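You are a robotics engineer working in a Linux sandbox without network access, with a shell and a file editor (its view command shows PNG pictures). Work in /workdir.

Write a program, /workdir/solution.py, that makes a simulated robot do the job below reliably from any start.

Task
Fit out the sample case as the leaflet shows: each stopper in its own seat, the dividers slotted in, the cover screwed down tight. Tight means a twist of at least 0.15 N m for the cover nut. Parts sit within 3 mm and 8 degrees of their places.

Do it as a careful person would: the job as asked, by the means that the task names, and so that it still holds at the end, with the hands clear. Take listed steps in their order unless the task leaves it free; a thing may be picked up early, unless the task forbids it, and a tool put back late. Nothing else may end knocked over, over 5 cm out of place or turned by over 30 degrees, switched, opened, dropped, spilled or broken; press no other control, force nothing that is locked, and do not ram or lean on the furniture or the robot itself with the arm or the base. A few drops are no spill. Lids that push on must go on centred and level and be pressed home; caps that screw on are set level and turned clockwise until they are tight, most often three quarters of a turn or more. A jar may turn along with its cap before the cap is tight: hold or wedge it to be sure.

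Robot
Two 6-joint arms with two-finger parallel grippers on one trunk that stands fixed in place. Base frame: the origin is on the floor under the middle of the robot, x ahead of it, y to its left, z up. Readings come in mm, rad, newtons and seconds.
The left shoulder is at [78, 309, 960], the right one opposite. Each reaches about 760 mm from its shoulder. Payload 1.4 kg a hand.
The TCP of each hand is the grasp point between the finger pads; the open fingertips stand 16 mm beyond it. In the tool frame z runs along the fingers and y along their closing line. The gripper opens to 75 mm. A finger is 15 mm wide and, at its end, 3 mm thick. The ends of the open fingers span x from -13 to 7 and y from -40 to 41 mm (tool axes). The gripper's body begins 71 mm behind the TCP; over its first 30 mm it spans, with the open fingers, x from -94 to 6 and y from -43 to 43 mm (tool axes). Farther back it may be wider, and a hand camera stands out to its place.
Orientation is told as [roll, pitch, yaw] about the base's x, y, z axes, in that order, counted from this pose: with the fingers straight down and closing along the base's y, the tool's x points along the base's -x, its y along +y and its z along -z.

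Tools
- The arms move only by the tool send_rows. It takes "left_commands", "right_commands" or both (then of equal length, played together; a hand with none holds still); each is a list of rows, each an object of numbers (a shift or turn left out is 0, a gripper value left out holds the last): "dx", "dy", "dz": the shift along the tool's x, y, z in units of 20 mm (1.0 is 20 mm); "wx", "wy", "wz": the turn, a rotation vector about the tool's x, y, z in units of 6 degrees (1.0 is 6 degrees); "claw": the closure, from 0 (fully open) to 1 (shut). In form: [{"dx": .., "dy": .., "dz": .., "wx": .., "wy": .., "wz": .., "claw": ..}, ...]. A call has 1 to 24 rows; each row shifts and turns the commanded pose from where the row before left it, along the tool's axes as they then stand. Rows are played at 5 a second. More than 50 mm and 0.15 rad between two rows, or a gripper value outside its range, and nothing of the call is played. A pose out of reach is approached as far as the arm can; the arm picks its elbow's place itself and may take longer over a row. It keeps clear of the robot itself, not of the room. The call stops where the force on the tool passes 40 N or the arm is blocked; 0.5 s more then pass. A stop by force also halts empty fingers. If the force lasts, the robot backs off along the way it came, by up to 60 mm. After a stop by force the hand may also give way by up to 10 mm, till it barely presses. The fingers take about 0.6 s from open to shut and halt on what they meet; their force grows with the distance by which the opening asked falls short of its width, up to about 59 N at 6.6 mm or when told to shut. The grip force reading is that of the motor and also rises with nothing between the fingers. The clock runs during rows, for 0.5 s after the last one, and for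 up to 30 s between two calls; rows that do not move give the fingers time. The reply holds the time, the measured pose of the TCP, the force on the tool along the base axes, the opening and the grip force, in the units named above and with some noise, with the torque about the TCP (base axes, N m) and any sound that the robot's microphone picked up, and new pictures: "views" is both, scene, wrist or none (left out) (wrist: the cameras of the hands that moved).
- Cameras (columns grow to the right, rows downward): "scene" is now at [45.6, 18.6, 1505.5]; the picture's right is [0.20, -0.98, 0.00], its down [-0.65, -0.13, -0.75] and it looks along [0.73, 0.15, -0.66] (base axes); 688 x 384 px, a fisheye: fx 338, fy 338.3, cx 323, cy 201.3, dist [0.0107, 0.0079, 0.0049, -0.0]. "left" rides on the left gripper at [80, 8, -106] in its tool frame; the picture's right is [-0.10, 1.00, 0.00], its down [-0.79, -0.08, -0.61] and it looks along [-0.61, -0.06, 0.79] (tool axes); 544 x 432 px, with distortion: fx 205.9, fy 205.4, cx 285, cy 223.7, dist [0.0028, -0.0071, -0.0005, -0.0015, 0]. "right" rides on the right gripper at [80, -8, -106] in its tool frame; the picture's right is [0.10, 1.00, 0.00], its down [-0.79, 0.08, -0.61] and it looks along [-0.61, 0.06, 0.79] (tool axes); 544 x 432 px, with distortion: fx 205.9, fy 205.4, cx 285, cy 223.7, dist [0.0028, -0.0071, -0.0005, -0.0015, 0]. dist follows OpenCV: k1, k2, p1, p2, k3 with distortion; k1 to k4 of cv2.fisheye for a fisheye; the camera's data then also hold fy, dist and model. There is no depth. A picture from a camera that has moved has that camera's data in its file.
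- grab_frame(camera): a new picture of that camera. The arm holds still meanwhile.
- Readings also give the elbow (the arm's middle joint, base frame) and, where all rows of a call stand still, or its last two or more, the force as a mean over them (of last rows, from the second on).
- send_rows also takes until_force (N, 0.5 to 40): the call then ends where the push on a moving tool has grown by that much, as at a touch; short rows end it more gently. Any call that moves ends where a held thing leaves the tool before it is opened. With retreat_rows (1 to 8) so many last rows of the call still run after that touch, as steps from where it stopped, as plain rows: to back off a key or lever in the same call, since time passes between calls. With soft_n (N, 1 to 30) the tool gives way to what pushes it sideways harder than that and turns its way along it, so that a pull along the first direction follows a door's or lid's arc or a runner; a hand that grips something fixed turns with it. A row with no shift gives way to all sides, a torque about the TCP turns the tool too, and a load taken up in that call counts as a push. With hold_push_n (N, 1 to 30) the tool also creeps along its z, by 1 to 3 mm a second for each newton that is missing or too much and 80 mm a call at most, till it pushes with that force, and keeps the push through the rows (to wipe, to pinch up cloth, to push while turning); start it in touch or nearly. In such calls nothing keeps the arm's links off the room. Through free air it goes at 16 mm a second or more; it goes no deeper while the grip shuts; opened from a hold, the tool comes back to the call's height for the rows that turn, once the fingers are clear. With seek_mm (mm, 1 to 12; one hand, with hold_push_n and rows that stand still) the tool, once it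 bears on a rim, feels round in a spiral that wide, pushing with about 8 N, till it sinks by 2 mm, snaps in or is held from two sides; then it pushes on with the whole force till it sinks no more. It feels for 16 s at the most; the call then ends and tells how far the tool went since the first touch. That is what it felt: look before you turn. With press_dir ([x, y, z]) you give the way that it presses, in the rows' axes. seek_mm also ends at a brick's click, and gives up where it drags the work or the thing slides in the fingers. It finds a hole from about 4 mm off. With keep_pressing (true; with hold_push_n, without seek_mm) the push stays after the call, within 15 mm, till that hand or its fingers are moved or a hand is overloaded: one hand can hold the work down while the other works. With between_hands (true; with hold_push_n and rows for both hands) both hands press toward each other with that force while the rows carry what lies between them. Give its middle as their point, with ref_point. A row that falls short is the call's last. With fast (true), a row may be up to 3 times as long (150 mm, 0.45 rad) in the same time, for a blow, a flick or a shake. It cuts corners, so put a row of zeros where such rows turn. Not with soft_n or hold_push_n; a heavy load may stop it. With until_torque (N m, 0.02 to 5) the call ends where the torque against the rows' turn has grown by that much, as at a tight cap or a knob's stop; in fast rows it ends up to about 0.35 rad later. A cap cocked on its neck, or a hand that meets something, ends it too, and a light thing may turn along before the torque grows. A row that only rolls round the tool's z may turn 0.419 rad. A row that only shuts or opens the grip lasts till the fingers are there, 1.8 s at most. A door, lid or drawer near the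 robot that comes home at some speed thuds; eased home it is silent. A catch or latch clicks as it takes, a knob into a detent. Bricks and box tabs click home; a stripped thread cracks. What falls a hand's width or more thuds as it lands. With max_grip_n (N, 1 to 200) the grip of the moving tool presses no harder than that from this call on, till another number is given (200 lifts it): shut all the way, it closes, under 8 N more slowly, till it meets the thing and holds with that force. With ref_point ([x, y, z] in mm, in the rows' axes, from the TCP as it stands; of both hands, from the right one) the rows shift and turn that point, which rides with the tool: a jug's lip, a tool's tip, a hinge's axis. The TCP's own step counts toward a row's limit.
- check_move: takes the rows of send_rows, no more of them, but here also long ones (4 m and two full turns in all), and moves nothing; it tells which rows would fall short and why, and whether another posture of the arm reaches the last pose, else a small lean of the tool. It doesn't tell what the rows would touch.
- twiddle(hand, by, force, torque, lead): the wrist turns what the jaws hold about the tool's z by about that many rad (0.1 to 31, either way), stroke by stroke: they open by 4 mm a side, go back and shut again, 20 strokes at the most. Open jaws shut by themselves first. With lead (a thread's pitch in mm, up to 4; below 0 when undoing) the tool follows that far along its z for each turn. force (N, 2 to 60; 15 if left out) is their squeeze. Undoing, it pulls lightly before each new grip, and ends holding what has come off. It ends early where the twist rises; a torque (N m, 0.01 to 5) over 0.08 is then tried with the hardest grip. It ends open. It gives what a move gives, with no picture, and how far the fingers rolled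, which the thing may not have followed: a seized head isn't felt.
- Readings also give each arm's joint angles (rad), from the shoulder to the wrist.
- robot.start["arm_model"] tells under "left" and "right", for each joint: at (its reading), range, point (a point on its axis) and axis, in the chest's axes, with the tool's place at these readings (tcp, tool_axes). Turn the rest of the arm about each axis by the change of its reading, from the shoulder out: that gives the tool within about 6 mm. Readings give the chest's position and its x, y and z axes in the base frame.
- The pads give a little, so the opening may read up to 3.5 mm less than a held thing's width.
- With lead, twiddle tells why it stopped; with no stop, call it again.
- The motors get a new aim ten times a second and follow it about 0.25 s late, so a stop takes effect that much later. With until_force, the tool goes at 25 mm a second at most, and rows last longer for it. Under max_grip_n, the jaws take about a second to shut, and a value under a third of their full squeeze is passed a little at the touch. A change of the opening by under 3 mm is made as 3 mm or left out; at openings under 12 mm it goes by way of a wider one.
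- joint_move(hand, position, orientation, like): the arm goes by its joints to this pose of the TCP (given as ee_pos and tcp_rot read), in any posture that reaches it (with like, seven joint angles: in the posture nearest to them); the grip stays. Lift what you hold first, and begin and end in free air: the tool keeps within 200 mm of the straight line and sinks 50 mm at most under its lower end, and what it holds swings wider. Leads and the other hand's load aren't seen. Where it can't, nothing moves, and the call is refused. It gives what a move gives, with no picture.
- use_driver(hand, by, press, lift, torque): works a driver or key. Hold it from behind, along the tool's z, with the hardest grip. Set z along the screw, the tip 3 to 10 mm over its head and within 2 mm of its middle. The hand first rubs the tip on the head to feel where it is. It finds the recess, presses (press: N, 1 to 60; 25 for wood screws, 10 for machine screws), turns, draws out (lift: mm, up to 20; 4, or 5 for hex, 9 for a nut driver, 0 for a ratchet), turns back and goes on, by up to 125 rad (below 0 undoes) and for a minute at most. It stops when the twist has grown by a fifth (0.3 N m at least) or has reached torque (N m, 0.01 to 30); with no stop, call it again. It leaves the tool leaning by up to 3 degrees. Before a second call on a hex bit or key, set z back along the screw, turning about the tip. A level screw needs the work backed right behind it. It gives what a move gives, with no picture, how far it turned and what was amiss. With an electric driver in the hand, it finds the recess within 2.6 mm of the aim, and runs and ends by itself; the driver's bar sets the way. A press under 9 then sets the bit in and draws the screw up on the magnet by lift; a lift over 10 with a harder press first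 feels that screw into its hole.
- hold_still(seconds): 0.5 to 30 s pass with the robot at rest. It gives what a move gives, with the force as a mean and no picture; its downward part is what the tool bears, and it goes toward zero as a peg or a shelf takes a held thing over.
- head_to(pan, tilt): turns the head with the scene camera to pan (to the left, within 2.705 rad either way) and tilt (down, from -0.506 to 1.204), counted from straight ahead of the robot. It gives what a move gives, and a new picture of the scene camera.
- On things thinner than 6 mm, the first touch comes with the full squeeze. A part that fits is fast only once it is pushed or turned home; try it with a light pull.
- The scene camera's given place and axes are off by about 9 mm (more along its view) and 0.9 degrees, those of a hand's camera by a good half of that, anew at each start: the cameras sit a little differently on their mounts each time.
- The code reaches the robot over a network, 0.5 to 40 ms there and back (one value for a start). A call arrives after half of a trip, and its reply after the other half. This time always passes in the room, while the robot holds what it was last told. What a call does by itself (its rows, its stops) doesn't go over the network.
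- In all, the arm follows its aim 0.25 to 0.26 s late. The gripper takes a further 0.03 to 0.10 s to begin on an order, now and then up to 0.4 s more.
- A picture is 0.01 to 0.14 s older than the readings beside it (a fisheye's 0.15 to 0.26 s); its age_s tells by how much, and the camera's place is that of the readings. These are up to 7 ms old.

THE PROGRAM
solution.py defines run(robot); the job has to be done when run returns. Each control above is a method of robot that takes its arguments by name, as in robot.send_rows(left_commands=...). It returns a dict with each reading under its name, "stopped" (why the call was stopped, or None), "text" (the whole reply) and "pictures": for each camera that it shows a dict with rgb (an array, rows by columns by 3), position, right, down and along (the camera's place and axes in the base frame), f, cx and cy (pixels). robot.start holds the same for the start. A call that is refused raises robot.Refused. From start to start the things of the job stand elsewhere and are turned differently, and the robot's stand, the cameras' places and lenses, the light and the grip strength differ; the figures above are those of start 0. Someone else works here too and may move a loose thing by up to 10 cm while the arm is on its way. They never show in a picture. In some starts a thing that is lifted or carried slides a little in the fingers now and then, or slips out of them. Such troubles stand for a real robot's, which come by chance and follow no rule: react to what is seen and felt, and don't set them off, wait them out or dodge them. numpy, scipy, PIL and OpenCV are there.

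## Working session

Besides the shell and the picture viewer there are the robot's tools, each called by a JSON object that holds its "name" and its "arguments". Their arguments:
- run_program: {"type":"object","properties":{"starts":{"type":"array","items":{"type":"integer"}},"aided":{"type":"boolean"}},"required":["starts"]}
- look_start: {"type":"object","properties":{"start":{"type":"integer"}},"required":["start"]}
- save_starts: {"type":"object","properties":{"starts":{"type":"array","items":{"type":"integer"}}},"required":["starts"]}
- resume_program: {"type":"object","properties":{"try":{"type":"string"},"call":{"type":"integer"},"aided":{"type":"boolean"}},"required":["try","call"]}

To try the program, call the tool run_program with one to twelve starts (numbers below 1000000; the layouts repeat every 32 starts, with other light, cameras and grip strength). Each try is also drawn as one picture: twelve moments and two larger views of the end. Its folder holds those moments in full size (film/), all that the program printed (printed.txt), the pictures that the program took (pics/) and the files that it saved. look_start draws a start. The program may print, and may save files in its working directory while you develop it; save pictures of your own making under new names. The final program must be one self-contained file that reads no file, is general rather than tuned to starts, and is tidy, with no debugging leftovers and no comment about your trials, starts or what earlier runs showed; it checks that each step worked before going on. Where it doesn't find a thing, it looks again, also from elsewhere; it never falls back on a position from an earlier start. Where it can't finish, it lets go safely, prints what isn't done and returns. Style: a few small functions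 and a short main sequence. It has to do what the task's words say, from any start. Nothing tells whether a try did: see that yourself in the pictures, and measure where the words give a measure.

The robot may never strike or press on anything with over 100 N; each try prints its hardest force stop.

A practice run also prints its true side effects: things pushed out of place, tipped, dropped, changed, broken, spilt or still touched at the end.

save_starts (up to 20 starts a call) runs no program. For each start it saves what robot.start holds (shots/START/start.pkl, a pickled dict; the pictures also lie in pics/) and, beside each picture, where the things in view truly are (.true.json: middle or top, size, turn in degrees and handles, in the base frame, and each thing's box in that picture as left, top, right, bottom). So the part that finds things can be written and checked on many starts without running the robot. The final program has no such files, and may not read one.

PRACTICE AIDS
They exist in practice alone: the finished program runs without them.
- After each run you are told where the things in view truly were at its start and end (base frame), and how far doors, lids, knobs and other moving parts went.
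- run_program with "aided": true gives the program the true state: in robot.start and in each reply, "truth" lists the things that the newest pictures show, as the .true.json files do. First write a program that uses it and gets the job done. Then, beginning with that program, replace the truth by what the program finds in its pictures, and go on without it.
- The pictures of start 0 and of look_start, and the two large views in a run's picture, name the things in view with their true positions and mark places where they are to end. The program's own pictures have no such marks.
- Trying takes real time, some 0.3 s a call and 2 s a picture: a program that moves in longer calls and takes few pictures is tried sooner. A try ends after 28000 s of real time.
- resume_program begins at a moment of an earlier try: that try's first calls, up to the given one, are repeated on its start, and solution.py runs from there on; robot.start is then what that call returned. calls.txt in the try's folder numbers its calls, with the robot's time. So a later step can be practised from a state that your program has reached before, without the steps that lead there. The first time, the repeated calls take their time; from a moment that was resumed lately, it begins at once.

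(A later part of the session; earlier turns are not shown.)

```bash
cd /workdir && wc -l src/*.py dev/*.py && cat src/10_arm.py
```

```text
  107 src/10_arm.py
  310 src/20_vision.py
  117 src/30_models.py
  182 src/40_motion.py
  152 src/50_bench.py
   96 src/60_steps.py
   82 dev/ba.py
   42 dev/base.py
   38 dev/cal.py
   17 dev/dv.py
   24 dev/e1.py
   46 dev/e2.py
   24 dev/e3.py
   26 dev/e4.py
   52 dev/e5.py
   31 dev/e6.py
   46 dev/e7.py
   22 dev/hooks.py
   34 dev/kin.py
   19 dev/lay.py
   14 dev/mont.py
  152 dev/old_arm.py
   18 dev/vis.py
   11 dev/x1.py
   12 dev/x2.py
    8 dev/x3.py
   13 dev/x4.py
   11 dev/x5.py
   12 dev/zoom.py
 1718 total
from itertools import accumulate, product

import cv2
import numpy as np
from scipy.ndimage import gaussian_filter1d, map_coordinates
from scipy.optimize import least_squares
from scipy.spatial import ConvexHull
from scipy.spatial.transform import Rotation

TABLE = 740.0
DOWN = np.diag([-1.0, 1.0, -1.0])
UP = np.array([0.0, 0, 1])


class Trouble(Exception):
    """A step that could not be done."""


def frame(p=(0, 0, 0), R=np.eye(3)):
    T = np.eye(4)
    T[:3, :3], T[:3, 3] = R, p
    return T


def turn(v):
    return cv2.Rodrigues(np.asarray(v, float))[0]


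def angle(R):
    return Rotation.from_matrix(R[:3, :3]).as_rotvec()


def flat(x, y, z, yaw=0.0):
    return frame((x, y, z), turn((0, 0, np.radians(yaw))))


def heading(v):
    return np.degrees(np.arctan2(v[1], v[0]))


def put(T, points):
    return np.asarray(points, float) @ T[:3, :3].T + T[:3, 3]


def moved(T, shift):
    return frame(T[:3, 3] + shift, T[:3, :3])


def tool(p, azimuth, lean, roll=0.0):
    """The hand at p, its fingers leaning from straight down toward the azimuth."""
    R = turn((0, 0, np.radians(azimuth))) @ turn((0, -np.radians(lean), 0)) @ DOWN
    return frame(p, R @ turn((0, 0, -np.radians(roll))))


def between(A, B, s):
    return frame(A[:3, 3] + s * (B[:3, 3] - A[:3, 3]), A[:3, :3] @ turn(s * angle(A[:3, :3].T @ B[:3, :3])))


inv = np.linalg.inv
norm = np.linalg.norm


# ---------------------------------------------------------------- the arms' geometry

UPPER, FORE, CROOK, WRIST, TOOL = 264.0, np.hypot(60, 245), np.arctan2(60, 245), 74.0, np.array([44, 0, 166.2])
LOW, HIGH = np.array([-2.5, -1.5, 0.45, -1.5, 0.07, -2.02]), np.array([2.5, 2.0, 3.0, 1.5, 3.07, 2.02])


class Linkage:
    """The geometry of one arm. The left one is the right one's mirror image."""

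    def __init__(self, side):
        self.side, self.sign = side, 1 if side == "right" else -1
        self.base = np.array([60, -300 * self.sign, 960.0])

    def links(self, q):
        s = self.sign
        steps = [(self.base, (0, 0, s * q[0])), ((20, 0, 0), (0, q[1], 0)), ((0, 0, UPPER), (0, q[2], 0)),
                 ((-60, 0, 245), (0, q[3], 0)), ((0, 0, WRIST), (s * (q[4] - np.pi / 2), 0, 0)),
                 ((0, 0, 0), (0, 0, s * q[5])), (TOOL, (0, 0, 0))]
        return list(accumulate((frame(p, turn(v)) for p, v in steps), np.matmul))

    def fk(self, q):
        return self.links(q)[-1]

    def jacobian(self, q, point=None):
        *links, tcp = self.links(q)
        axes = [T[:3, k] * s for T, k, s in zip(links, (2, 1, 1, 1, 0, 2), (self.sign, 1, 1, 1, self.sign, self.sign))]
        arms = (tcp[:3, 3] if point is None else point) - np.array(links)[:, :3, 3]
        return np.vstack([np.cross(axes, arms).T, np.transpose(axes)])

    def ik(self, T):
        """Joint angles for a pose; too far a pose gives an elbow angle below its limit."""
        x, y, z = T[:3, 3] - T[:3, :3] @ TOOL - self.base
        swing = np.arctan2(y, x)
        R = turn((0, 0, -swing)) @ T[:3, :3]
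        pitch, wag, roll = np.arctan2(R[0, 2], R[2, 2]) % (2 * np.pi), -np.arcsin(R[1, 2]), np.arctan2(R[1, 0], R[1, 1])
        r, z = np.hypot(x, y) - 20 - WRIST * np.sin(pitch), z - WRIST * np.cos(pitch)
        bend = np.arccos(np.clip((r * r + z * z - UPPER ** 2 - FORE ** 2) / (2 * UPPER * FORE), -1, 1))
        lift = np.arctan2(r, z) - np.arctan2(FORE * np.sin(bend), UPPER + FORE * np.cos(bend))
        elbow = bend + CROOK
        return np.array([self.sign * swing, lift, elbow, pitch - lift - elbow, self.sign * wag + np.pi / 2, self.sign * roll])

    @staticmethod
    def slack(q):
        """How far the joints stay from their limits, in rad."""
        return min((q - LOW).min(), (HIGH - q).min())
```

```bash
cd /workdir && cat src/20_vision.py
```

```text
# ---------------------------------------------------------------- seeing
# Things are unions of convex bodies. Their outlines are fitted to the colour edges of a picture.

COLOURS = dict(table=(196, 180, 142), wood=(105, 58, 38), felt=(28, 56, 38), slot=(35, 18, 12), brass=(170, 120, 35),
               board=(56, 55, 60), cork=(190, 135, 85), pale=(200, 160, 110), brown=(135, 80, 45),
               black=(26, 24, 24), ply=(195, 148, 88), steel=(105, 98, 92), hand=(62, 60, 60),
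               glass=(180, 175, 150), other=(90, 80, 70))
NAMES = list(COLOURS)


def tone(rgb):
    """Brightness and two hues, in which shading counts for little."""
    return np.log(np.asarray(rgb, np.float32) + 10) @ np.float32([[0.12, 0.8, 0.3], [0.12, -0.8, 0.3], [0.12, 0, -0.6]])


TONES = tone([COLOURS[name] for name in NAMES])


class Body:
    def __init__(self, points, colour, trust=1.0):
        hull = ConvexHull(points)
        self.corners, self.colour, self.trust = hull.points[hull.vertices], NAMES.index(colour), trust
        self.middle = (self.corners.min(0) + self.corners.max(0)) / 2
        self.radius = norm(self.corners - self.middle, axis=1).max()
        self.planes = np.unique(hull.equations.round(6), axis=0)
        pairs = [(i, j, np.delete(hull.simplices[i], k)) for i, row in enumerate(hull.neighbors)
                 for k, j in enumerate(row) if i < j and hull.equations[i, :3] @ hull.equations[j, :3] < 0.99999]
        self.faces = hull.equations[[(i, j) for i, j, _ in pairs]]
        self.edges = hull.points[[ends for _, _, ends in pairs]]

    def outline(self, eye):
        facing = self.faces[..., :3] @ eye + self.faces[..., 3] > 0
        return self.edges[facing[:, 0] != facing[:, 1]]

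    def hit(self, eye, rays):
        """How far each ray goes before it meets the body."""
        far = np.full(len(rays), np.inf)
        to = self.middle - eye
        near = np.flatnonzero(to @ to - (rays @ to) ** 2 < self.radius ** 2)
        slope = rays[near] @ self.planes[:, :3].T + 1e-12
        cross = -(self.planes[:, :3] @ eye + self.planes[:, 3]) / slope
        enter, leave = np.where(slope < 0, cross, 0).max(1), np.where(slope > 0, cross, np.inf).min(1)
        far[near] = np.where(enter < leave, enter, np.inf)
        return far


class Thing:
    """A rigid thing. It may ride on another one, its base: a stopper on the tray, a nut in the hand."""

    def __init__(self, name, bodies, **traits):
        self.name, self.bodies, self.base, self.local = name, bodies, None, np.eye(4)
        self.seen = self.match = 0.0
        self.__dict__.update(traits)

    pose = property(lambda self: self.base.pose @ self.local if self.base else self.local)
    place = property(lambda self: self.pose[:3, 3])
    yaw = property(lambda self: heading(self.pose[:3, 0]))
    corners = property(lambda self: np.vstack([body.corners for body in self.bodies]))

    def at(self, pose):
        self.local = inv(self.base.pose) @ pose if self.base else pose
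        return self

    def on(self, base, local=None):
        pose = self.pose if local is None else base.pose @ local
        self.base = base
        return self.at(pose)

    def rides(self, other):
        return self is other or bool(self.base) and self.base.rides(other)

    def gap(self, points):
        """About how near the points come to the thing; below 0 if one is inside."""
        local, corners = put(inv(self.pose), points), self.corners
        local = local[np.all((local > corners.min(0) - 30) & (local < corners.max(0) + 30), 1)]
        return min((local @ b.planes[:, :3].T + b.planes[:, 3]).max(1).min(initial=30) for b in self.bodies)


class View:
    """A picture, and the pose of its camera."""

    def __init__(self, picture, pose=None):
        self.data, self.rgb = picture, picture["rgb"].astype(np.float32)
        axes = np.transpose([picture[k] for k in ("right", "down", "along")])
        self.pose = frame(picture["position"], turn(angle(axes))) if pose is None else pose
        self.tones = cv2.GaussianBlur(tone(self.rgb), (0, 0), 0.7)
        if picture["model"] == "fisheye":       # the head's camera is the paler one
            self.tones *= np.float32([1.2, 1.65, 1.65])

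    def pixels(self, points):
        c, (k1, k2, k3, k4, *_) = put(inv(self.pose), points), self.data["dist"]
        x, y = np.moveaxis(c[..., :2] / np.maximum(c[..., 2:], 1.0), -1, 0)
        r2 = np.clip(x * x + y * y, 1e-12, 5)
        if self.data["model"] == "fisheye":
            t = np.arctan(np.sqrt(r2))
            k = t * (1 + k1 * t ** 2 + k2 * t ** 4 + k3 * t ** 6 + k4 * t ** 8) / np.sqrt(r2)
            x, y = x * k, y * k
        else:
            k = 1 + k1 * r2 + k2 * r2 ** 2
            x, y = x * k + 2 * k3 * x * y + k4 * (r2 + 2 * x * x), y * k + k3 * (r2 + 2 * y * y) + 2 * k4 * x * y
        return np.stack([self.data["f"] * x + self.data["cx"], self.data["fy"] * y + self.data["cy"]], -1)

    def sample(self, image, uv):
        uv = uv.astype(np.float32)
        return cv2.remap(image, uv[..., 0], uv[..., 1], cv2.INTER_CUBIC, borderMode=cv2.BORDER_REPLICATE)

    def cast(self, things, points):
        """For the ray to each point: the number of the first body met, and its distance."""
        rays = points - self.pose[:3, 3]
        rays /= norm(rays, axis=1)[:, None]
        far = np.array([body.hit(put(inv(t.pose), self.pose[:3, 3]), rays @ t.pose[:3, :3])
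                        for t in things for body in t.bodies])
        return np.where(np.isfinite(far.min(0)), far.argmin(0), -1), far.min(0)

    def colours(self, things, points):
        """What is expected in the direction of each point."""
        palette = np.array([body.colour for t in things for body in t.bodies] + [NAMES.index("other")])
        return palette[self.cast(things, points.reshape(-1, 3))[0]].reshape(points.shape[:-1])

    def shows(self, points):
        uv, size = self.pixels(points), np.array(self.rgb.shape[1::-1])
        return np.all((uv > 4) & (uv < size - 5), -1) & (put(inv(self.pose), points)[..., 2] > 20)

    def outlines(self, things, wanted, gap=3.0):
        """Points on the visible outlines of the wanted things, with what is expected at either side."""
        eye, f, found = self.pose[:3, 3], self.data["f"], []
        bodies = [(t, body) for t in things for body in t.bodies]
        for number, (thing, body) in enumerate(bodies):
            if thing in wanted and body.trust:
                ends = put(thing.pose, body.outline(put(inv(thing.pose), eye)))
                rays = (ends - eye) / norm(ends - eye, axis=2)[..., None]
                length = np.r_[0, np.cumsum(norm(rays[:, 1] - rays[:, 0], axis=1))] * f
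                at = np.arange(gap / 2, length[-1], gap)
                edge = np.searchsorted(length, at) - 1
                share = ((at - length[edge]) / np.diff(length)[edge])[:, None]
                points = ends[edge, 0] * (1 - share) + ends[edge, 1] * share
                out = np.cross(points - eye, ends[edge, 1] - ends[edge, 0])
                out *= (np.sign(out @ (eye - put(thing.pose, body.middle))) / norm(out, axis=1))[:, None]
                found.append(np.c_[points, out, np.full(len(at), number)])
        found = np.vstack(found)
        found = found[self.shows(found[:, :3])]
        points, out, number = found[:, :3], found[:, 3:6], found[:, 6].astype(int)
        far = norm(points - eye, axis=1)
        nudge = out * (far / f)[:, None]
        first, depth = self.cast(things, np.vstack([points + k * nudge for k in (-0.2, -1.2, 0.4, 1.8)]))
        first, depth = first.reshape(4, -1), depth.reshape(4, -1)
        colours = np.array([body.colour for _, body in bodies] + [NAMES.index("other")])[first]
        good = (first[0] == number) & (colours[1] == colours[0]) & (colours[2] == colours[3]) \
            & (colours[2] != colours[0]) & (depth[2:].min(0) > far - 0.04 * far)
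        owners = np.array([wanted.index(t) if t in wanted else -1 for t, _ in bodies])
        trust = np.array([body.trust for _, body in bodies])
        return points[good], out[good], owners[number[good]], trust[number[good]], colours[0, good], colours[2, good]

    def edges(self, points, out, inside, outside, reach):
        """How like the expected edge the picture is, at each whole pixel across the outline."""
        uv = self.pixels(points)
        along = self.pixels(points + np.cross(out, points - self.pose[:3, 3]) * 0.002) - uv
        normal = along[:, ::-1] * [1, -1] / norm(along, axis=1)[:, None]
        normal *= np.sign(((self.pixels(points + 0.3 * out) - uv) * normal).sum(1))[:, None]
        line = uv[:, None] + normal[:, None] * np.arange(-reach - 1, reach + 2)[:, None]
        tones = self.sample(self.tones, line)
        change, wanted = tones[:, 2:] - tones[:, :-2], TONES[outside] - TONES[inside]
        size = norm(wanted, axis=1)[:, None]
        rise = np.maximum(np.einsum("nlc,nc->nl", change, wanted / size), 0)
        rise *= rise / (norm(change, axis=2) + 1e-3)
        peak = rise / (np.maximum(rise, np.maximum(np.roll(rise, 1, 1), np.roll(rise, -1, 1))) + 1e-6)
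        return uv, normal, np.tanh((rise / (0.3 * size + 0.02)) ** 2) * peak ** 3

    def sharpen(self, uv, normal, offset):
        """The edge near each offset, to a fraction of a pixel."""
        steps = np.arange(-2.5, 2.6, 0.5)
        rgb = self.sample(self.rgb, uv[:, None] + normal[:, None] * (offset[:, None] + steps)[..., None])
        slope = np.einsum("nlc,nc->nl", rgb[:, 2:] - rgb[:, :-2], rgb[:, -2] - rgb[:, 1])
        weight = np.maximum(slope - 0.5 * slope.max(1)[:, None], 0) + 1e-6
        return offset + weight @ steps[1:-1] / weight.sum(1)


def twist(v):
    return frame(v[:3], turn(v[3:]))


def spread(mm, degrees):
    return np.r_[np.broadcast_to(mm, 3), np.radians(np.broadcast_to(degrees, 3))]


def on_table(mm, degrees):
    return spread((mm, mm, 0), (0, 0, degrees))


def fit(view, things, loose, wanted=None, hand=None, sway=np.zeros(6)):
    """Moves the loose things ({thing: spread}), and sways the camera along with its hand,
    until the outlines of the wanted things lie on the picture's edges. Tells what share of them does."""
    wanted = list(wanted or loose)
    scale = np.concatenate([sway] + list(loose.values()))
    free, pivot = np.flatnonzero(scale), frame((hand or view).pose[:3, 3])
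    camera, grip, starts = view.pose, hand and hand.pose, [thing.local for thing in loose]

    def apply(x):
        v = np.zeros(len(scale))
        v[free] = x * scale[free]
        shift = pivot @ twist(v[:6]) @ inv(pivot)
        view.pose = shift @ camera
        if hand:
            hand.at(shift @ grip)
        for thing, start, own in zip(loose, starts, v[6:].reshape(-1, 6)):
            thing.local = start @ twist(own)

    def slopes(points, out, owner, uv, normal):
        pull = out * (((view.pixels(points + 0.1 * out) - uv) * normal).sum(1) / 0.1)[:, None]
        movers = [(pivot, -1.0 * np.array([not t.rides(hand) for t in wanted]))]
        movers += [(thing.pose, np.array([t.rides(thing) for t in wanted])) for thing in loose]
        parts = [np.c_[pull @ T[:3, :3], np.cross(points - T[:3, 3], pull) @ T[:3, :3]] * follows[owner, None]
                 for T, follows in movers]
        return (np.hstack(parts) * scale)[:, free]

    x, rng = np.zeros(len(free)), np.random.default_rng(0)
    for stage in range(4):
        points, out, owner, trust, inside, outside = view.outlines(things, wanted, 3.0 if stage else 4.0)
        if len(points) < 6:
            apply(0 * x)
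            for thing in wanted:
                thing.seen = thing.match = 0.0
            return 0.0
        uv, normal, _ = view.edges(points, out, inside, outside, 0)
        J = slopes(points, out, owner, uv, normal)
        doubt = max(np.percentile(norm(J, axis=1), 80) / (1, 3.5, 99, 99)[stage], 1.0)
        reach = int(min(2.5 * doubt + 3, 60))
        score = view.edges(points, out, inside, outside, reach)[2]
        if stage < 2:
            x = x + search(score * trust[:, None], J, x, doubt, 1 / (1, 3.5)[stage], rng)
        else:
            close = score * np.exp(-(np.arange(-reach, reach + 1) / 2.5) ** 2)
            offset, weight = view.sharpen(uv, normal, close.argmax(1) - reach), close.max(1) * trust
            step = np.zeros(len(x))
            for width in (2.0, 1.2, 0.8, 0.6, 0.6):
                w = weight / (1 + ((offset - J @ step) / width) ** 2) ** 2
                info = (J.T * w) @ J + np.eye(len(x))
                step = np.linalg.solve(info, (J.T * w) @ offset - x)
            x = x + step
        apply(x)
    hits = (close.max(1) > 0.25) & (np.abs(offset - J @ step) < 1.2)
    for k, thing in enumerate(wanted):
        thing.seen = trust[owner == k].sum()
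        thing.match = (trust * hits)[owner == k].sum() / (thing.seen + 3)
    telling = np.abs(J) / np.abs(J).max(0).clip(1e-9) * trust[:, None]
    weakest = ((hits @ telling + 0.5) / (telling.sum(0) + 1)).min()
    log("      m %.2f w %.2f" % (hits @ trust / (trust.sum() + 3), weakest))  # DEV
    return (hits @ trust / (trust.sum() + 3) + weakest) / 2


def search(score, J, x, doubt, width, rng):
    """The step that puts most outline points on edges: tries many, then narrows down around the best."""
    reach, rows = score.shape[1] // 2, np.arange(len(score))
    best = np.zeros((1, len(x)))
    for blur in np.geomspace(max(doubt / 3, 0.8), 0.8, 6):
        soft = np.tanh(gaussian_filter1d(score, blur, axis=1, mode="constant") * blur * 2)
        soft[:, [0, -1]] = 0
        if len(best) == 1:
            tries = rng.normal(size=(1500, len(x))) * 1.2 * width
        else:
            shape = np.linalg.cholesky(inv(J.T @ J / len(J) / blur ** 2 * len(x) / 2 + np.eye(len(x)) * 4 / width ** 2))
            tries = np.repeat(best, 50, 0) + rng.normal(size=(50 * len(best), len(x))) @ shape.T
        tries = np.vstack([best, tries])
        at = np.clip(np.rint(tries @ J.T).astype(int) + reach, 0, 2 * reach)
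        worth = soft[rows, at].sum(1) - (0.5 + 0.002 * len(rows)) * ((x + tries) ** 2).sum(1)
        best = tries[np.argsort(-worth)[:12]]
    return best[0]


def grid(centre, half, step, z):
    xs, ys = (c + np.arange(-(h // step), h // step + 1) * step for c, h in zip(centre, np.broadcast_to(half, 2)))
    return np.stack(np.broadcast_arrays(xs[:, None], ys[None], z), -1)


def likeness(view, things, points):
    """How like each known colour the picture is at the points, the light being judged by the table."""
    table = grid((600, 0), (200, 560), 12, TABLE)
    table = table[view.shows(table) & (view.colours(things, table) == NAMES.index("table"))]
    tint = np.median(view.sample(view.tones, view.pixels(table[None]))[0], 0) - TONES[0] if len(table) else 0
    off = (view.sample(view.tones, view.pixels(points)) - tint)[..., None, :] - TONES
    return np.float32(1 / (1 + ((off / (0.13, 0.13, 0.13)) ** 2).sum(-1)))


def spot(view, things, thing, centre, half, yaws, z=TABLE, count=1):
    """The poses in an area at which a thing, and what rides on it, best explains the picture's colours."""
    parts, others = [t for t in things if t.rides(thing)], [t for t in things if not t.rides(thing)]
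    size = max(norm(put(inv(thing.pose) @ t.pose, t.corners), axis=1).max() for t in parts) + 30
    step, before = min(size / 22, 5.0), thing.local
    patch, area = grid(centre, size, step, z), grid(centre, np.add(half, size), step, z)
    like, behind = likeness(view, others, area), view.colours(others, area)
    open_ = np.float32(view.shows(area) & (behind != NAMES.index("hand")))
    explained = np.take_along_axis(like, behind[..., None], -1)[..., 0]
    mean = lambda image, mask: cv2.matchTemplate(image * open_, np.float32(mask / mask.sum()), cv2.TM_CCORR)
    scores = []
    for yaw in yaws:
        thing.at(flat(*centre[:2], z, yaw))
        labels = view.colours(parts, patch)
        inside = ~np.isin(labels, (NAMES.index("other"), NAMES.index("glass")))
        rim = cv2.dilate(np.uint8(inside), np.ones((7, 7))) > cv2.dilate(np.uint8(inside), np.ones((3, 3)))
        gain = sum(mean(like[..., k] - explained, labels == k) * np.mean(labels[inside] == k) for k in set(labels[inside]))
        scores.append(gain + 0.5 * mean(explained - 0.6, rim))
    thing.local, scores, found = before, np.array(scores), []
    places = area[len(patch) // 2:, len(patch) // 2:][:scores.shape[1], :scores.shape[2]]
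    for _ in range(count):
        k, i, j = np.unravel_index(scores.argmax(), scores.shape)
        found.append((scores[k, i, j], flat(*places[i, j], yaws[k])))
        scores[:, norm(places - places[i, j], axis=2) < 24] = -1
    return found
```

```bash
cd /workdir && cat src/30_models.py src/40_motion.py
```

```text
# ---------------------------------------------------------------- what the things are like (mm)
# A thing's origin is the middle of its foot. The case's x is its short axis; a divider's x is its normal.

FLOOR, WALL, STUD_TOP, BOARD, SHEET = 8.9, 46.4, 60.3, 8.0, 3.0
STUDS = [(x, y) for y in (158, -158) for x in (55, -55)]
SLOTS = (90, 30, -30, -90)
RACK_PLACES = (-54, -18, 18, 54)


def block(xs, ys, zs, colour, bevel=0.2, trust=1.0):
    corners = np.array([(x, y, z) for x in xs for y in ys for z in zs], float)
    inward = -np.sign(corners - corners.mean(0)) * bevel
    return Body(np.vstack([corners + inward * keep for keep in 1 - np.eye(3)]), colour, trust)


def drum(foot, top, zs, colour, pose=np.eye(4), trust=1.0, bevel=0.9, sides=24):
    """A cylinder or cone about z, from its diameters."""
    profile = [(foot / 2 - bevel, zs[0]), (foot / 2, zs[0] + bevel), (top / 2, zs[1] - bevel), (top / 2 - bevel, zs[1])]
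    around = np.arange(sides) * 2 * np.pi / sides
    return Body(put(pose, [(r * np.cos(a), r * np.sin(a), z) for r, z in profile for a in around]), colour, trust)


def make_table():
    return Thing("table", [block((340, 1000), (-600, 600), (TABLE - 30, TABLE), "table", trust=0)])


def make_tray():
    return Thing("tray", [block((-69.5, 69.5), (-124.3, 124.3), (0, BOARD), "board", 0.7)])


def make_case():
    bodies = [block((-78, 78), (-166, 166), (0, FLOOR - 0.1), "wood", 1.1),
              block((-68, 68), (-148, 148), (2, FLOOR), "felt", 0.01, 0)]
    for s in (-1, 1):
        bodies += [block((s * 72, s * 78), (-166, 166), (FLOOR - 2, WALL), "wood", 0.6),
                   block((-78, 78), (s * 152, s * 166), (FLOOR - 2, WALL), "wood", 0.6),
                   block((s * 68, s * 73), (-152, 152), (FLOOR - 0.3, WALL), "wood"),
                   block((-72, 72), (s * 148, s * 153), (FLOOR - 0.3, WALL), "wood")]
    bodies += [drum(4.8, 4.8, (WALL - 1, STUD_TOP), "brass", flat(x, y, 0), 0.5, sides=12) for x, y in STUDS]
    return Thing("case", bodies)


def lying_cork(name, length, width, colour, home, seat):
    axis = frame((0, 0, width / 2), turn((0, np.pi / 2, 0)))
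    return Thing(name, [drum(width, width, (-length / 2, length / 2), colour, axis)], width=width, lying=True,
                 home=flat(-36, home, BOARD), seat=flat(-35, seat, FLOOR))


def upright_stopper(name, foot, top, height, home, seat, head=0, colour="cork"):
    bodies = [drum(foot, foot, (0, head), colour), drum(top, top, (head - 1, height), "pale")] if head else \
        [drum(foot, top, (0, height), colour)]
    return Thing(name, bodies, width=top, lying=False, home=flat(36, home, BOARD), seat=flat(35, seat, FLOOR))


def make_stoppers():
    """In the leaflet's order: the lying corks, then the upright stoppers."""
    return [lying_cork("long wine cork", 53.8, 25, "pale", -51, 120),
            lying_cork("natural wine cork", 44.8, 24, "cork", 102, 60),
            lying_cork("fat sparkling cork", 47.8, 30, "cork", -102, 0),
            lying_cork("dark granule cork", 43.6, 23, "brown", 51, -60),
            lying_cork("short wine cork", 32.8, 22, "cork", 0, -120),
            upright_stopper("plastic-top stopper", 28.5, 19.5, 31.5, 0, 120, 12.2, "black"),
            upright_stopper("wood-top stopper", 33.6, 19.5, 33.7, -102, 60, 14.4, "wood"),
            upright_stopper("jar bung", 40, 35.7, 25.4, 102, 0),
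            upright_stopper("metal-top stopper", 30.5, 19.5, 32.6, 51, -60, 13.4, "brass"),
            upright_stopper("tapered flask cork", 22, 18.3, 33.1, -51, -120)]


def make_rack(name, half, clip, places):
    clips = [block((x + s * 2.5, x + s * 8.3), (y - 8, y + 8), (BOARD - 1, 19.7), "black", 0.7)
             for x in places for s in (-1, 1) for y in (-clip, clip)]
    return Thing(name, [block((-half[0], half[0]), (-half[1], half[1]), (0, BOARD), "steel", 0.7)] + clips)


def make_long_divider():
    ends = [-151.5] + [y + s * 2.4 for y in SLOTS[::-1] for s in (-1, 1)] + [151.5]
    bodies = [block((-2, 2), ys, (0, 37), "ply") for ys in zip(ends[::2], ends[1::2])]
    return Thing("long divider", bodies + [block((-2, 2), (-151.5, 151.5), (0, 18.5), "ply")],
                 width=4, half=151.5, seat=flat(0, 0, FLOOR))


def make_short_divider():
    bodies = [block((-2, 2), (s * 2.4, s * 71.5), (0, 37), "ply") for s in (-1, 1)]
    return Thing("short divider", bodies + [block((-2, 2), (-71.5, 71.5), (18.5, 37), "ply")],
                 width=4, half=71.5)


def make_cover():
    return Thing("cover", [block((-8, 8), (-30, 30), (SHEET, 25.1), "wood", 3),
                           block((-78, 78), (-166.2, 166.2), (0, SHEET), "glass")], width=16, seat=flat(0, 0, WALL))


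def make_nut():
    return Thing("cover nut", [drum(25.3, 25.3, (2.8, 11), "brass", bevel=0.7), drum(14, 14, (0, 4), "brass", trust=0),
                               drum(6.6, 6.6, (10, 11.02), "slot", trust=0.5, bevel=0.01, sides=12)], width=25.3)


FINGER = [(16, -5.2, 0, 2.8), (2.5, -18.9, 0.3, 5.2), (-10.2, -28, 0.6, 7.5), (-45, -65, 4, 21.8), (-62, -80, 3, 27)]


def hand_bodies(opening):
    """FINGER gives sections along the tool's z: the far edge's x, and the y of the inner and the outer face."""
    bodies = [Body([(x, s * (y + opening / 2), z) for z, far, *ys in FINGER[a:b] for x in (5.5, far) for y in ys], "hand", trust)
              for s in (-1, 1) for a, b, trust in ((0, 3, 1), (2, 4, 1), (3, 5, 0))]
    return bodies + [block((-94, 9), (-62, 62), (-120, -57), "hand", trust=0)]


def hand_points(opening):
    """Points all over the fingers, the palm and the camera's housing."""
    zs = np.r_[16:-20:-3, -20:-63:-7]
    far, inner, outer = (np.interp(-zs, [-row[0] for row in FINGER], [row[k] for row in FINGER]) for k in (1, 2, 3))
    points = [np.c_[5.5 + (far - 5.5) * share, s * (y + opening / 2), zs]
              for share in (0, 0.33, 0.67, 1) for y in (inner, outer) for s in (-1, 1)]
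    palm = [(x, y, z) for x in (-94, -40, 9) for y in (-55, 0, 55) for z in (-62, -100)]
    return np.vstack(points + [palm, np.array(list(np.ndindex(2, 2, 2))) * [34, 54, 34] + [68, -27, -130]])


# ---------------------------------------------------------------- moving an arm with soft, sticky joints

LAG = np.array([4.5, 21, 14, 11, 9, 8]) / 1000      # how far a sliding joint trails its command
BIAS = np.array([0, -2, -2, -2, 0, 0]) / 1000       # the command that leaves a joint unloaded
STICK = np.array([10, 27, 17, 13, 10, 12]) / 1000   # the short pulse that just makes a joint slip
STIFFNESS = np.array([80, 80, 80, 10, 10, 10]) * 1000.0
CLEAR = TABLE + 115                                 # the height at which a hand passes over everything


class Arm(Linkage):
    """The hand is truly at drift @ fk(q + offsets) @ tip, and its camera at hand @ eye."""

    def __init__(self, robot, side):
        super().__init__(side)
        self.robot, self.hand = robot, Thing("hand", [])
        self.offsets, self.tip, self.drift = np.zeros(6), np.eye(4), np.eye(4)
        self.stick, self.q, self.backlash = np.array([STICK, STICK]), np.zeros(6), np.zeros(6)
        self.read(robot.start)
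        self.eye = inv(self.reading) @ View(robot.start["pictures"][side]).pose
        self.sync()

    pose = property(lambda self: self.hand.pose)

    def true(self, q):
        return self.drift @ self.fk(q + self.backlash + self.offsets) @ self.tip

    def solve(self, T):
        return self.ik(inv(self.drift) @ T @ inv(self.tip)) - self.offsets - self.backlash

    def room(self, T):
        return self.slack(self.solve(T))

    def facing(self, p, lean, roll=0.0):
        return tool(p, heading(p - self.base), lean, self.sign * roll)

    def over(self, p, lean=0, roll=0.0):
        """The hand at p, leaning outward by at least that much and by as much as it takes to reach."""
        poses = [self.facing(p, more, roll) for more in range(lean, 58, 2)]
        return next((T for T in poses if self.room(T) > 0.2), poses[-1])

    def read(self, reply):
        R = Rotation.from_euler("xyz", reply[self.side + "_tcp_rot"]).as_matrix() @ DOWN
        self.reading, self.opening = frame(reply[self.side + "_ee_pos"], R), reply[self.side + "_grip_width"]
        before, self.q, self.reply = self.q, self.ik(self.reading), reply
        self.backlash[0] = np.clip(self.backlash[0] + before[0] - self.q[0], -0.0025, 0.0025)
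        self.hand.at(self.true(self.q))

    def view(self):
        view = View(self.robot.grab_frame(camera=self.side)["pictures"][self.side])
        self.hand.bodies, view.pose = hand_bodies(self.opening), self.pose @ self.eye
        return view

    def sync(self):
        """Makes the commanded pose known, by commanding the present one outright."""
        self.aim = self.reading
        rpy = Rotation.from_matrix(self.aim[:3, :3] @ DOWN).as_euler("xyz")
        self.read(self.robot.joint_move(hand=self.side, position=self.aim[:3, 3].tolist(), orientation=rpy.tolist()))

    def send(self, rows, **options):
        for k in range(0, len(rows), 24):
            self.read(self.robot.send_rows(**{self.side + "_commands": rows[k:k + 24]}, **options))
            if self.reply["stopped"]:
                why = self.reply["stopped"]
                self.sync()
                raise Trouble(f"the {self.side} arm was stopped: {why}")

    def play(self, commands, **options):
        """Plays joint commands, one a row."""
        rows = []
        for q in commands:
            start, goal = self.aim, self.fk(np.clip(q, LOW - 0.05, HIGH + 0.03))
            whole = inv(start) @ goal
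            n = int(max(norm(whole[:3, 3]) / 48, norm(angle(whole)) / 0.14)) + 1
            for k in range(n):
                pose = between(start, goal, (k + 1) / n)
                step, self.aim = inv(self.aim) @ pose, pose
                values = np.r_[step[:3, 3] / 20, np.degrees(angle(step)) / 6].tolist()
                rows.append(dict(zip(("dx", "dy", "dz", "wx", "wy", "wz"), values)))
        self.send(rows, **options)

    def jaws(self, opening, force=200):
        self.send([{"claw": float(np.clip(1 - opening / 75, 0, 1))}], max_grip_n=force)

    def follow(self, path, **options):
        """Follows joint angles, commanding ahead by what friction holds back."""
        way = np.clip(np.diff(np.vstack([self.q, path]), axis=0) / 0.004, -1, 1)
        commands = list(path + BIAS + way * LAG)
        self.play(commands + commands[-1:], **options)

    def line(self, goals, step):
        path, start = [], self.pose
        for goal in goals:
            whole = inv(start) @ goal
            n = int(max(norm(whole[:3, 3]), 300 * norm(angle(whole))) / step) + 1
            path += [self.solve(between(start, goal, (k + 1) / n)) for k in range(n)]
            start = goal

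    def glide(self, *goals, step=15.0, **options):
        path = self.line(goals, step)
        if min(map(self.slack, path)) < -0.03:
            raise Trouble(f"the {self.side} arm can't reach {goals[-1][:3, 3].round()}")
        self.follow(path, **options)

    def raised(self, T, z):
        """The pose lifted to at least that height, and leant outward if it takes that."""
        T, outward = moved(T, UP * max(z - T[2, 3], 0)), np.cross(T[:3, 3] - self.base, UP)
        poses = [frame(T[:3, 3], turn(outward / norm(outward) * lean) @ T[:3, :3]) for lean in np.arange(0, 0.3, 0.02)]
        return next((P for P in poses if self.room(P) > 0.02), T)

    def travel(self, goal, clear=CLEAR, step=35.0):
        """Goes up, across and down."""
        self.drift = np.eye(4)
        self.sync()
        across = start, end = self.raised(self.pose, clear), self.raised(goal, clear)
        if min(map(self.slack, self.line(across, step))) < 0:
            across = [self.raised(self.true(q), clear) for q in np.linspace(self.solve(start), self.solve(end), 12)]
        self.glide(*across, goal, step=step)

    def rest(self):
        self.travel(self.facing(np.array([300, -480 * self.sign, 950]), 10))

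    def landing(self, goal, marks, joints):
        """Where the marks (points that ride with the hand) would land if only these joints moved:
        the joint angles, the sideways miss in mm and the tilt in degrees."""
        q = self.q.copy()
        for _ in range(4):
            T = self.true(q)
            J = np.array([self.jacobian(q + self.offsets, p) for p in put(T, marks)])
            miss, tilt = put(goal, marks) - put(T, marks), angle(goal @ inv(T))
            rows = np.vstack([*J[:, :2], *0.2 * J[:, 2:3], 30 * J[:, 2].mean(0), 15 * J[0, 3:]])
            wants = np.r_[miss[:, :2].ravel(), 0.2 * miss[:, 2], 30 * miss[:, 2].mean(), 15 * tilt]
            q[joints] += np.linalg.lstsq(rows[:, joints], wants)[0]
        return q, norm(miss[:, :2], axis=1).max(), np.degrees(norm(tilt))

    def nudge(self, change):
        """Moves joints a little by a short pulse, and learns how much of it their friction takes."""
        start, way, size = self.q, np.sign(change), np.abs(change)
        side = (way > 0).astype(int), range(6)
        pulse = start + BIAS + way * (self.stick[side] + size + np.minimum(size * [0.6, 0, 0.2, 0.6, 0.6, 0.6], 0.007))
        self.play([pulse, pulse, start + BIAS + change])
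        short = way * np.clip(start + change - self.q, -0.006, 0.006)
        self.stick[side] = np.clip(self.stick[side] + 0.5 * short, 0.4 * STICK, 2 * STICK)
        log("    nudge", change * 1000, (self.q - start) * 1000)  # DEV

    def height(self, goal, marks):
        return (put(self.pose, marks) - put(goal, marks))[:, 2].mean()

    def poise(self, goal, marks, within, above=0.0, tilt=1.2):
        """Sets the hand that far above the goal, such that lowering the shoulder alone lands the marks on it."""
        play = 1.2 + 0.25 * above
        levers = np.array([500, 500, 500, 240, 170, 44 + norm(marks, axis=1).max()])
        for _ in range(16):
            _, miss, lean = self.landing(goal, marks, [1])
            log("   poise %.2f %.2f h %.1f" % (miss, lean, self.height(goal, marks)))  # DEV
            if miss < within and lean < 1.5 * tilt and abs(self.height(goal, marks) - above) < play:
                return True
            q, miss, lean = self.landing(goal, marks, [1, 3, 4, 5])
            if miss > 0.6 * within or lean > tilt:
                q = self.solve(goal)
            change = q - self.q - [0, above / norm(goal[:2, 3] - self.base[:2]), 0, 0, 0, 0]
            self.nudge(change * (np.abs(change) * levers > [0.7, 0.7 * play, 2, 0.4 * within, 0.3 * within, 0.3 * within]))
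        return False

    def lower(self, goal, marks, beyond=0.0):
        """Lowers the shoulder alone to that far beyond the goal. Tells how high above the goal the marks stay."""
        q, start = self.landing(moved(goal, -beyond * UP), marks, [1])[0], self.q
        steps = int(abs(q[1] - start[1]) / 0.008) + 1
        way = np.sign(q - start) * (LAG + STICK) / 2
        self.play([start + (q - start) * min(k / steps, 1) + way + BIAS for k in range(1, steps + 2)])
        return self.height(goal, marks)

    def press(self, force, point):
        """Bears down on what lies under the point."""
        load = self.jacobian(self.q + self.offsets, point)[2] * -force / STIFFNESS
        push = self.q + BIAS + [0, LAG[1], 0, 0, 0, 0]
        self.play([push + load * share for share in (0.3, 0.7, 1, 1)])

    def relax(self):
        self.play([self.q + BIAS])
```

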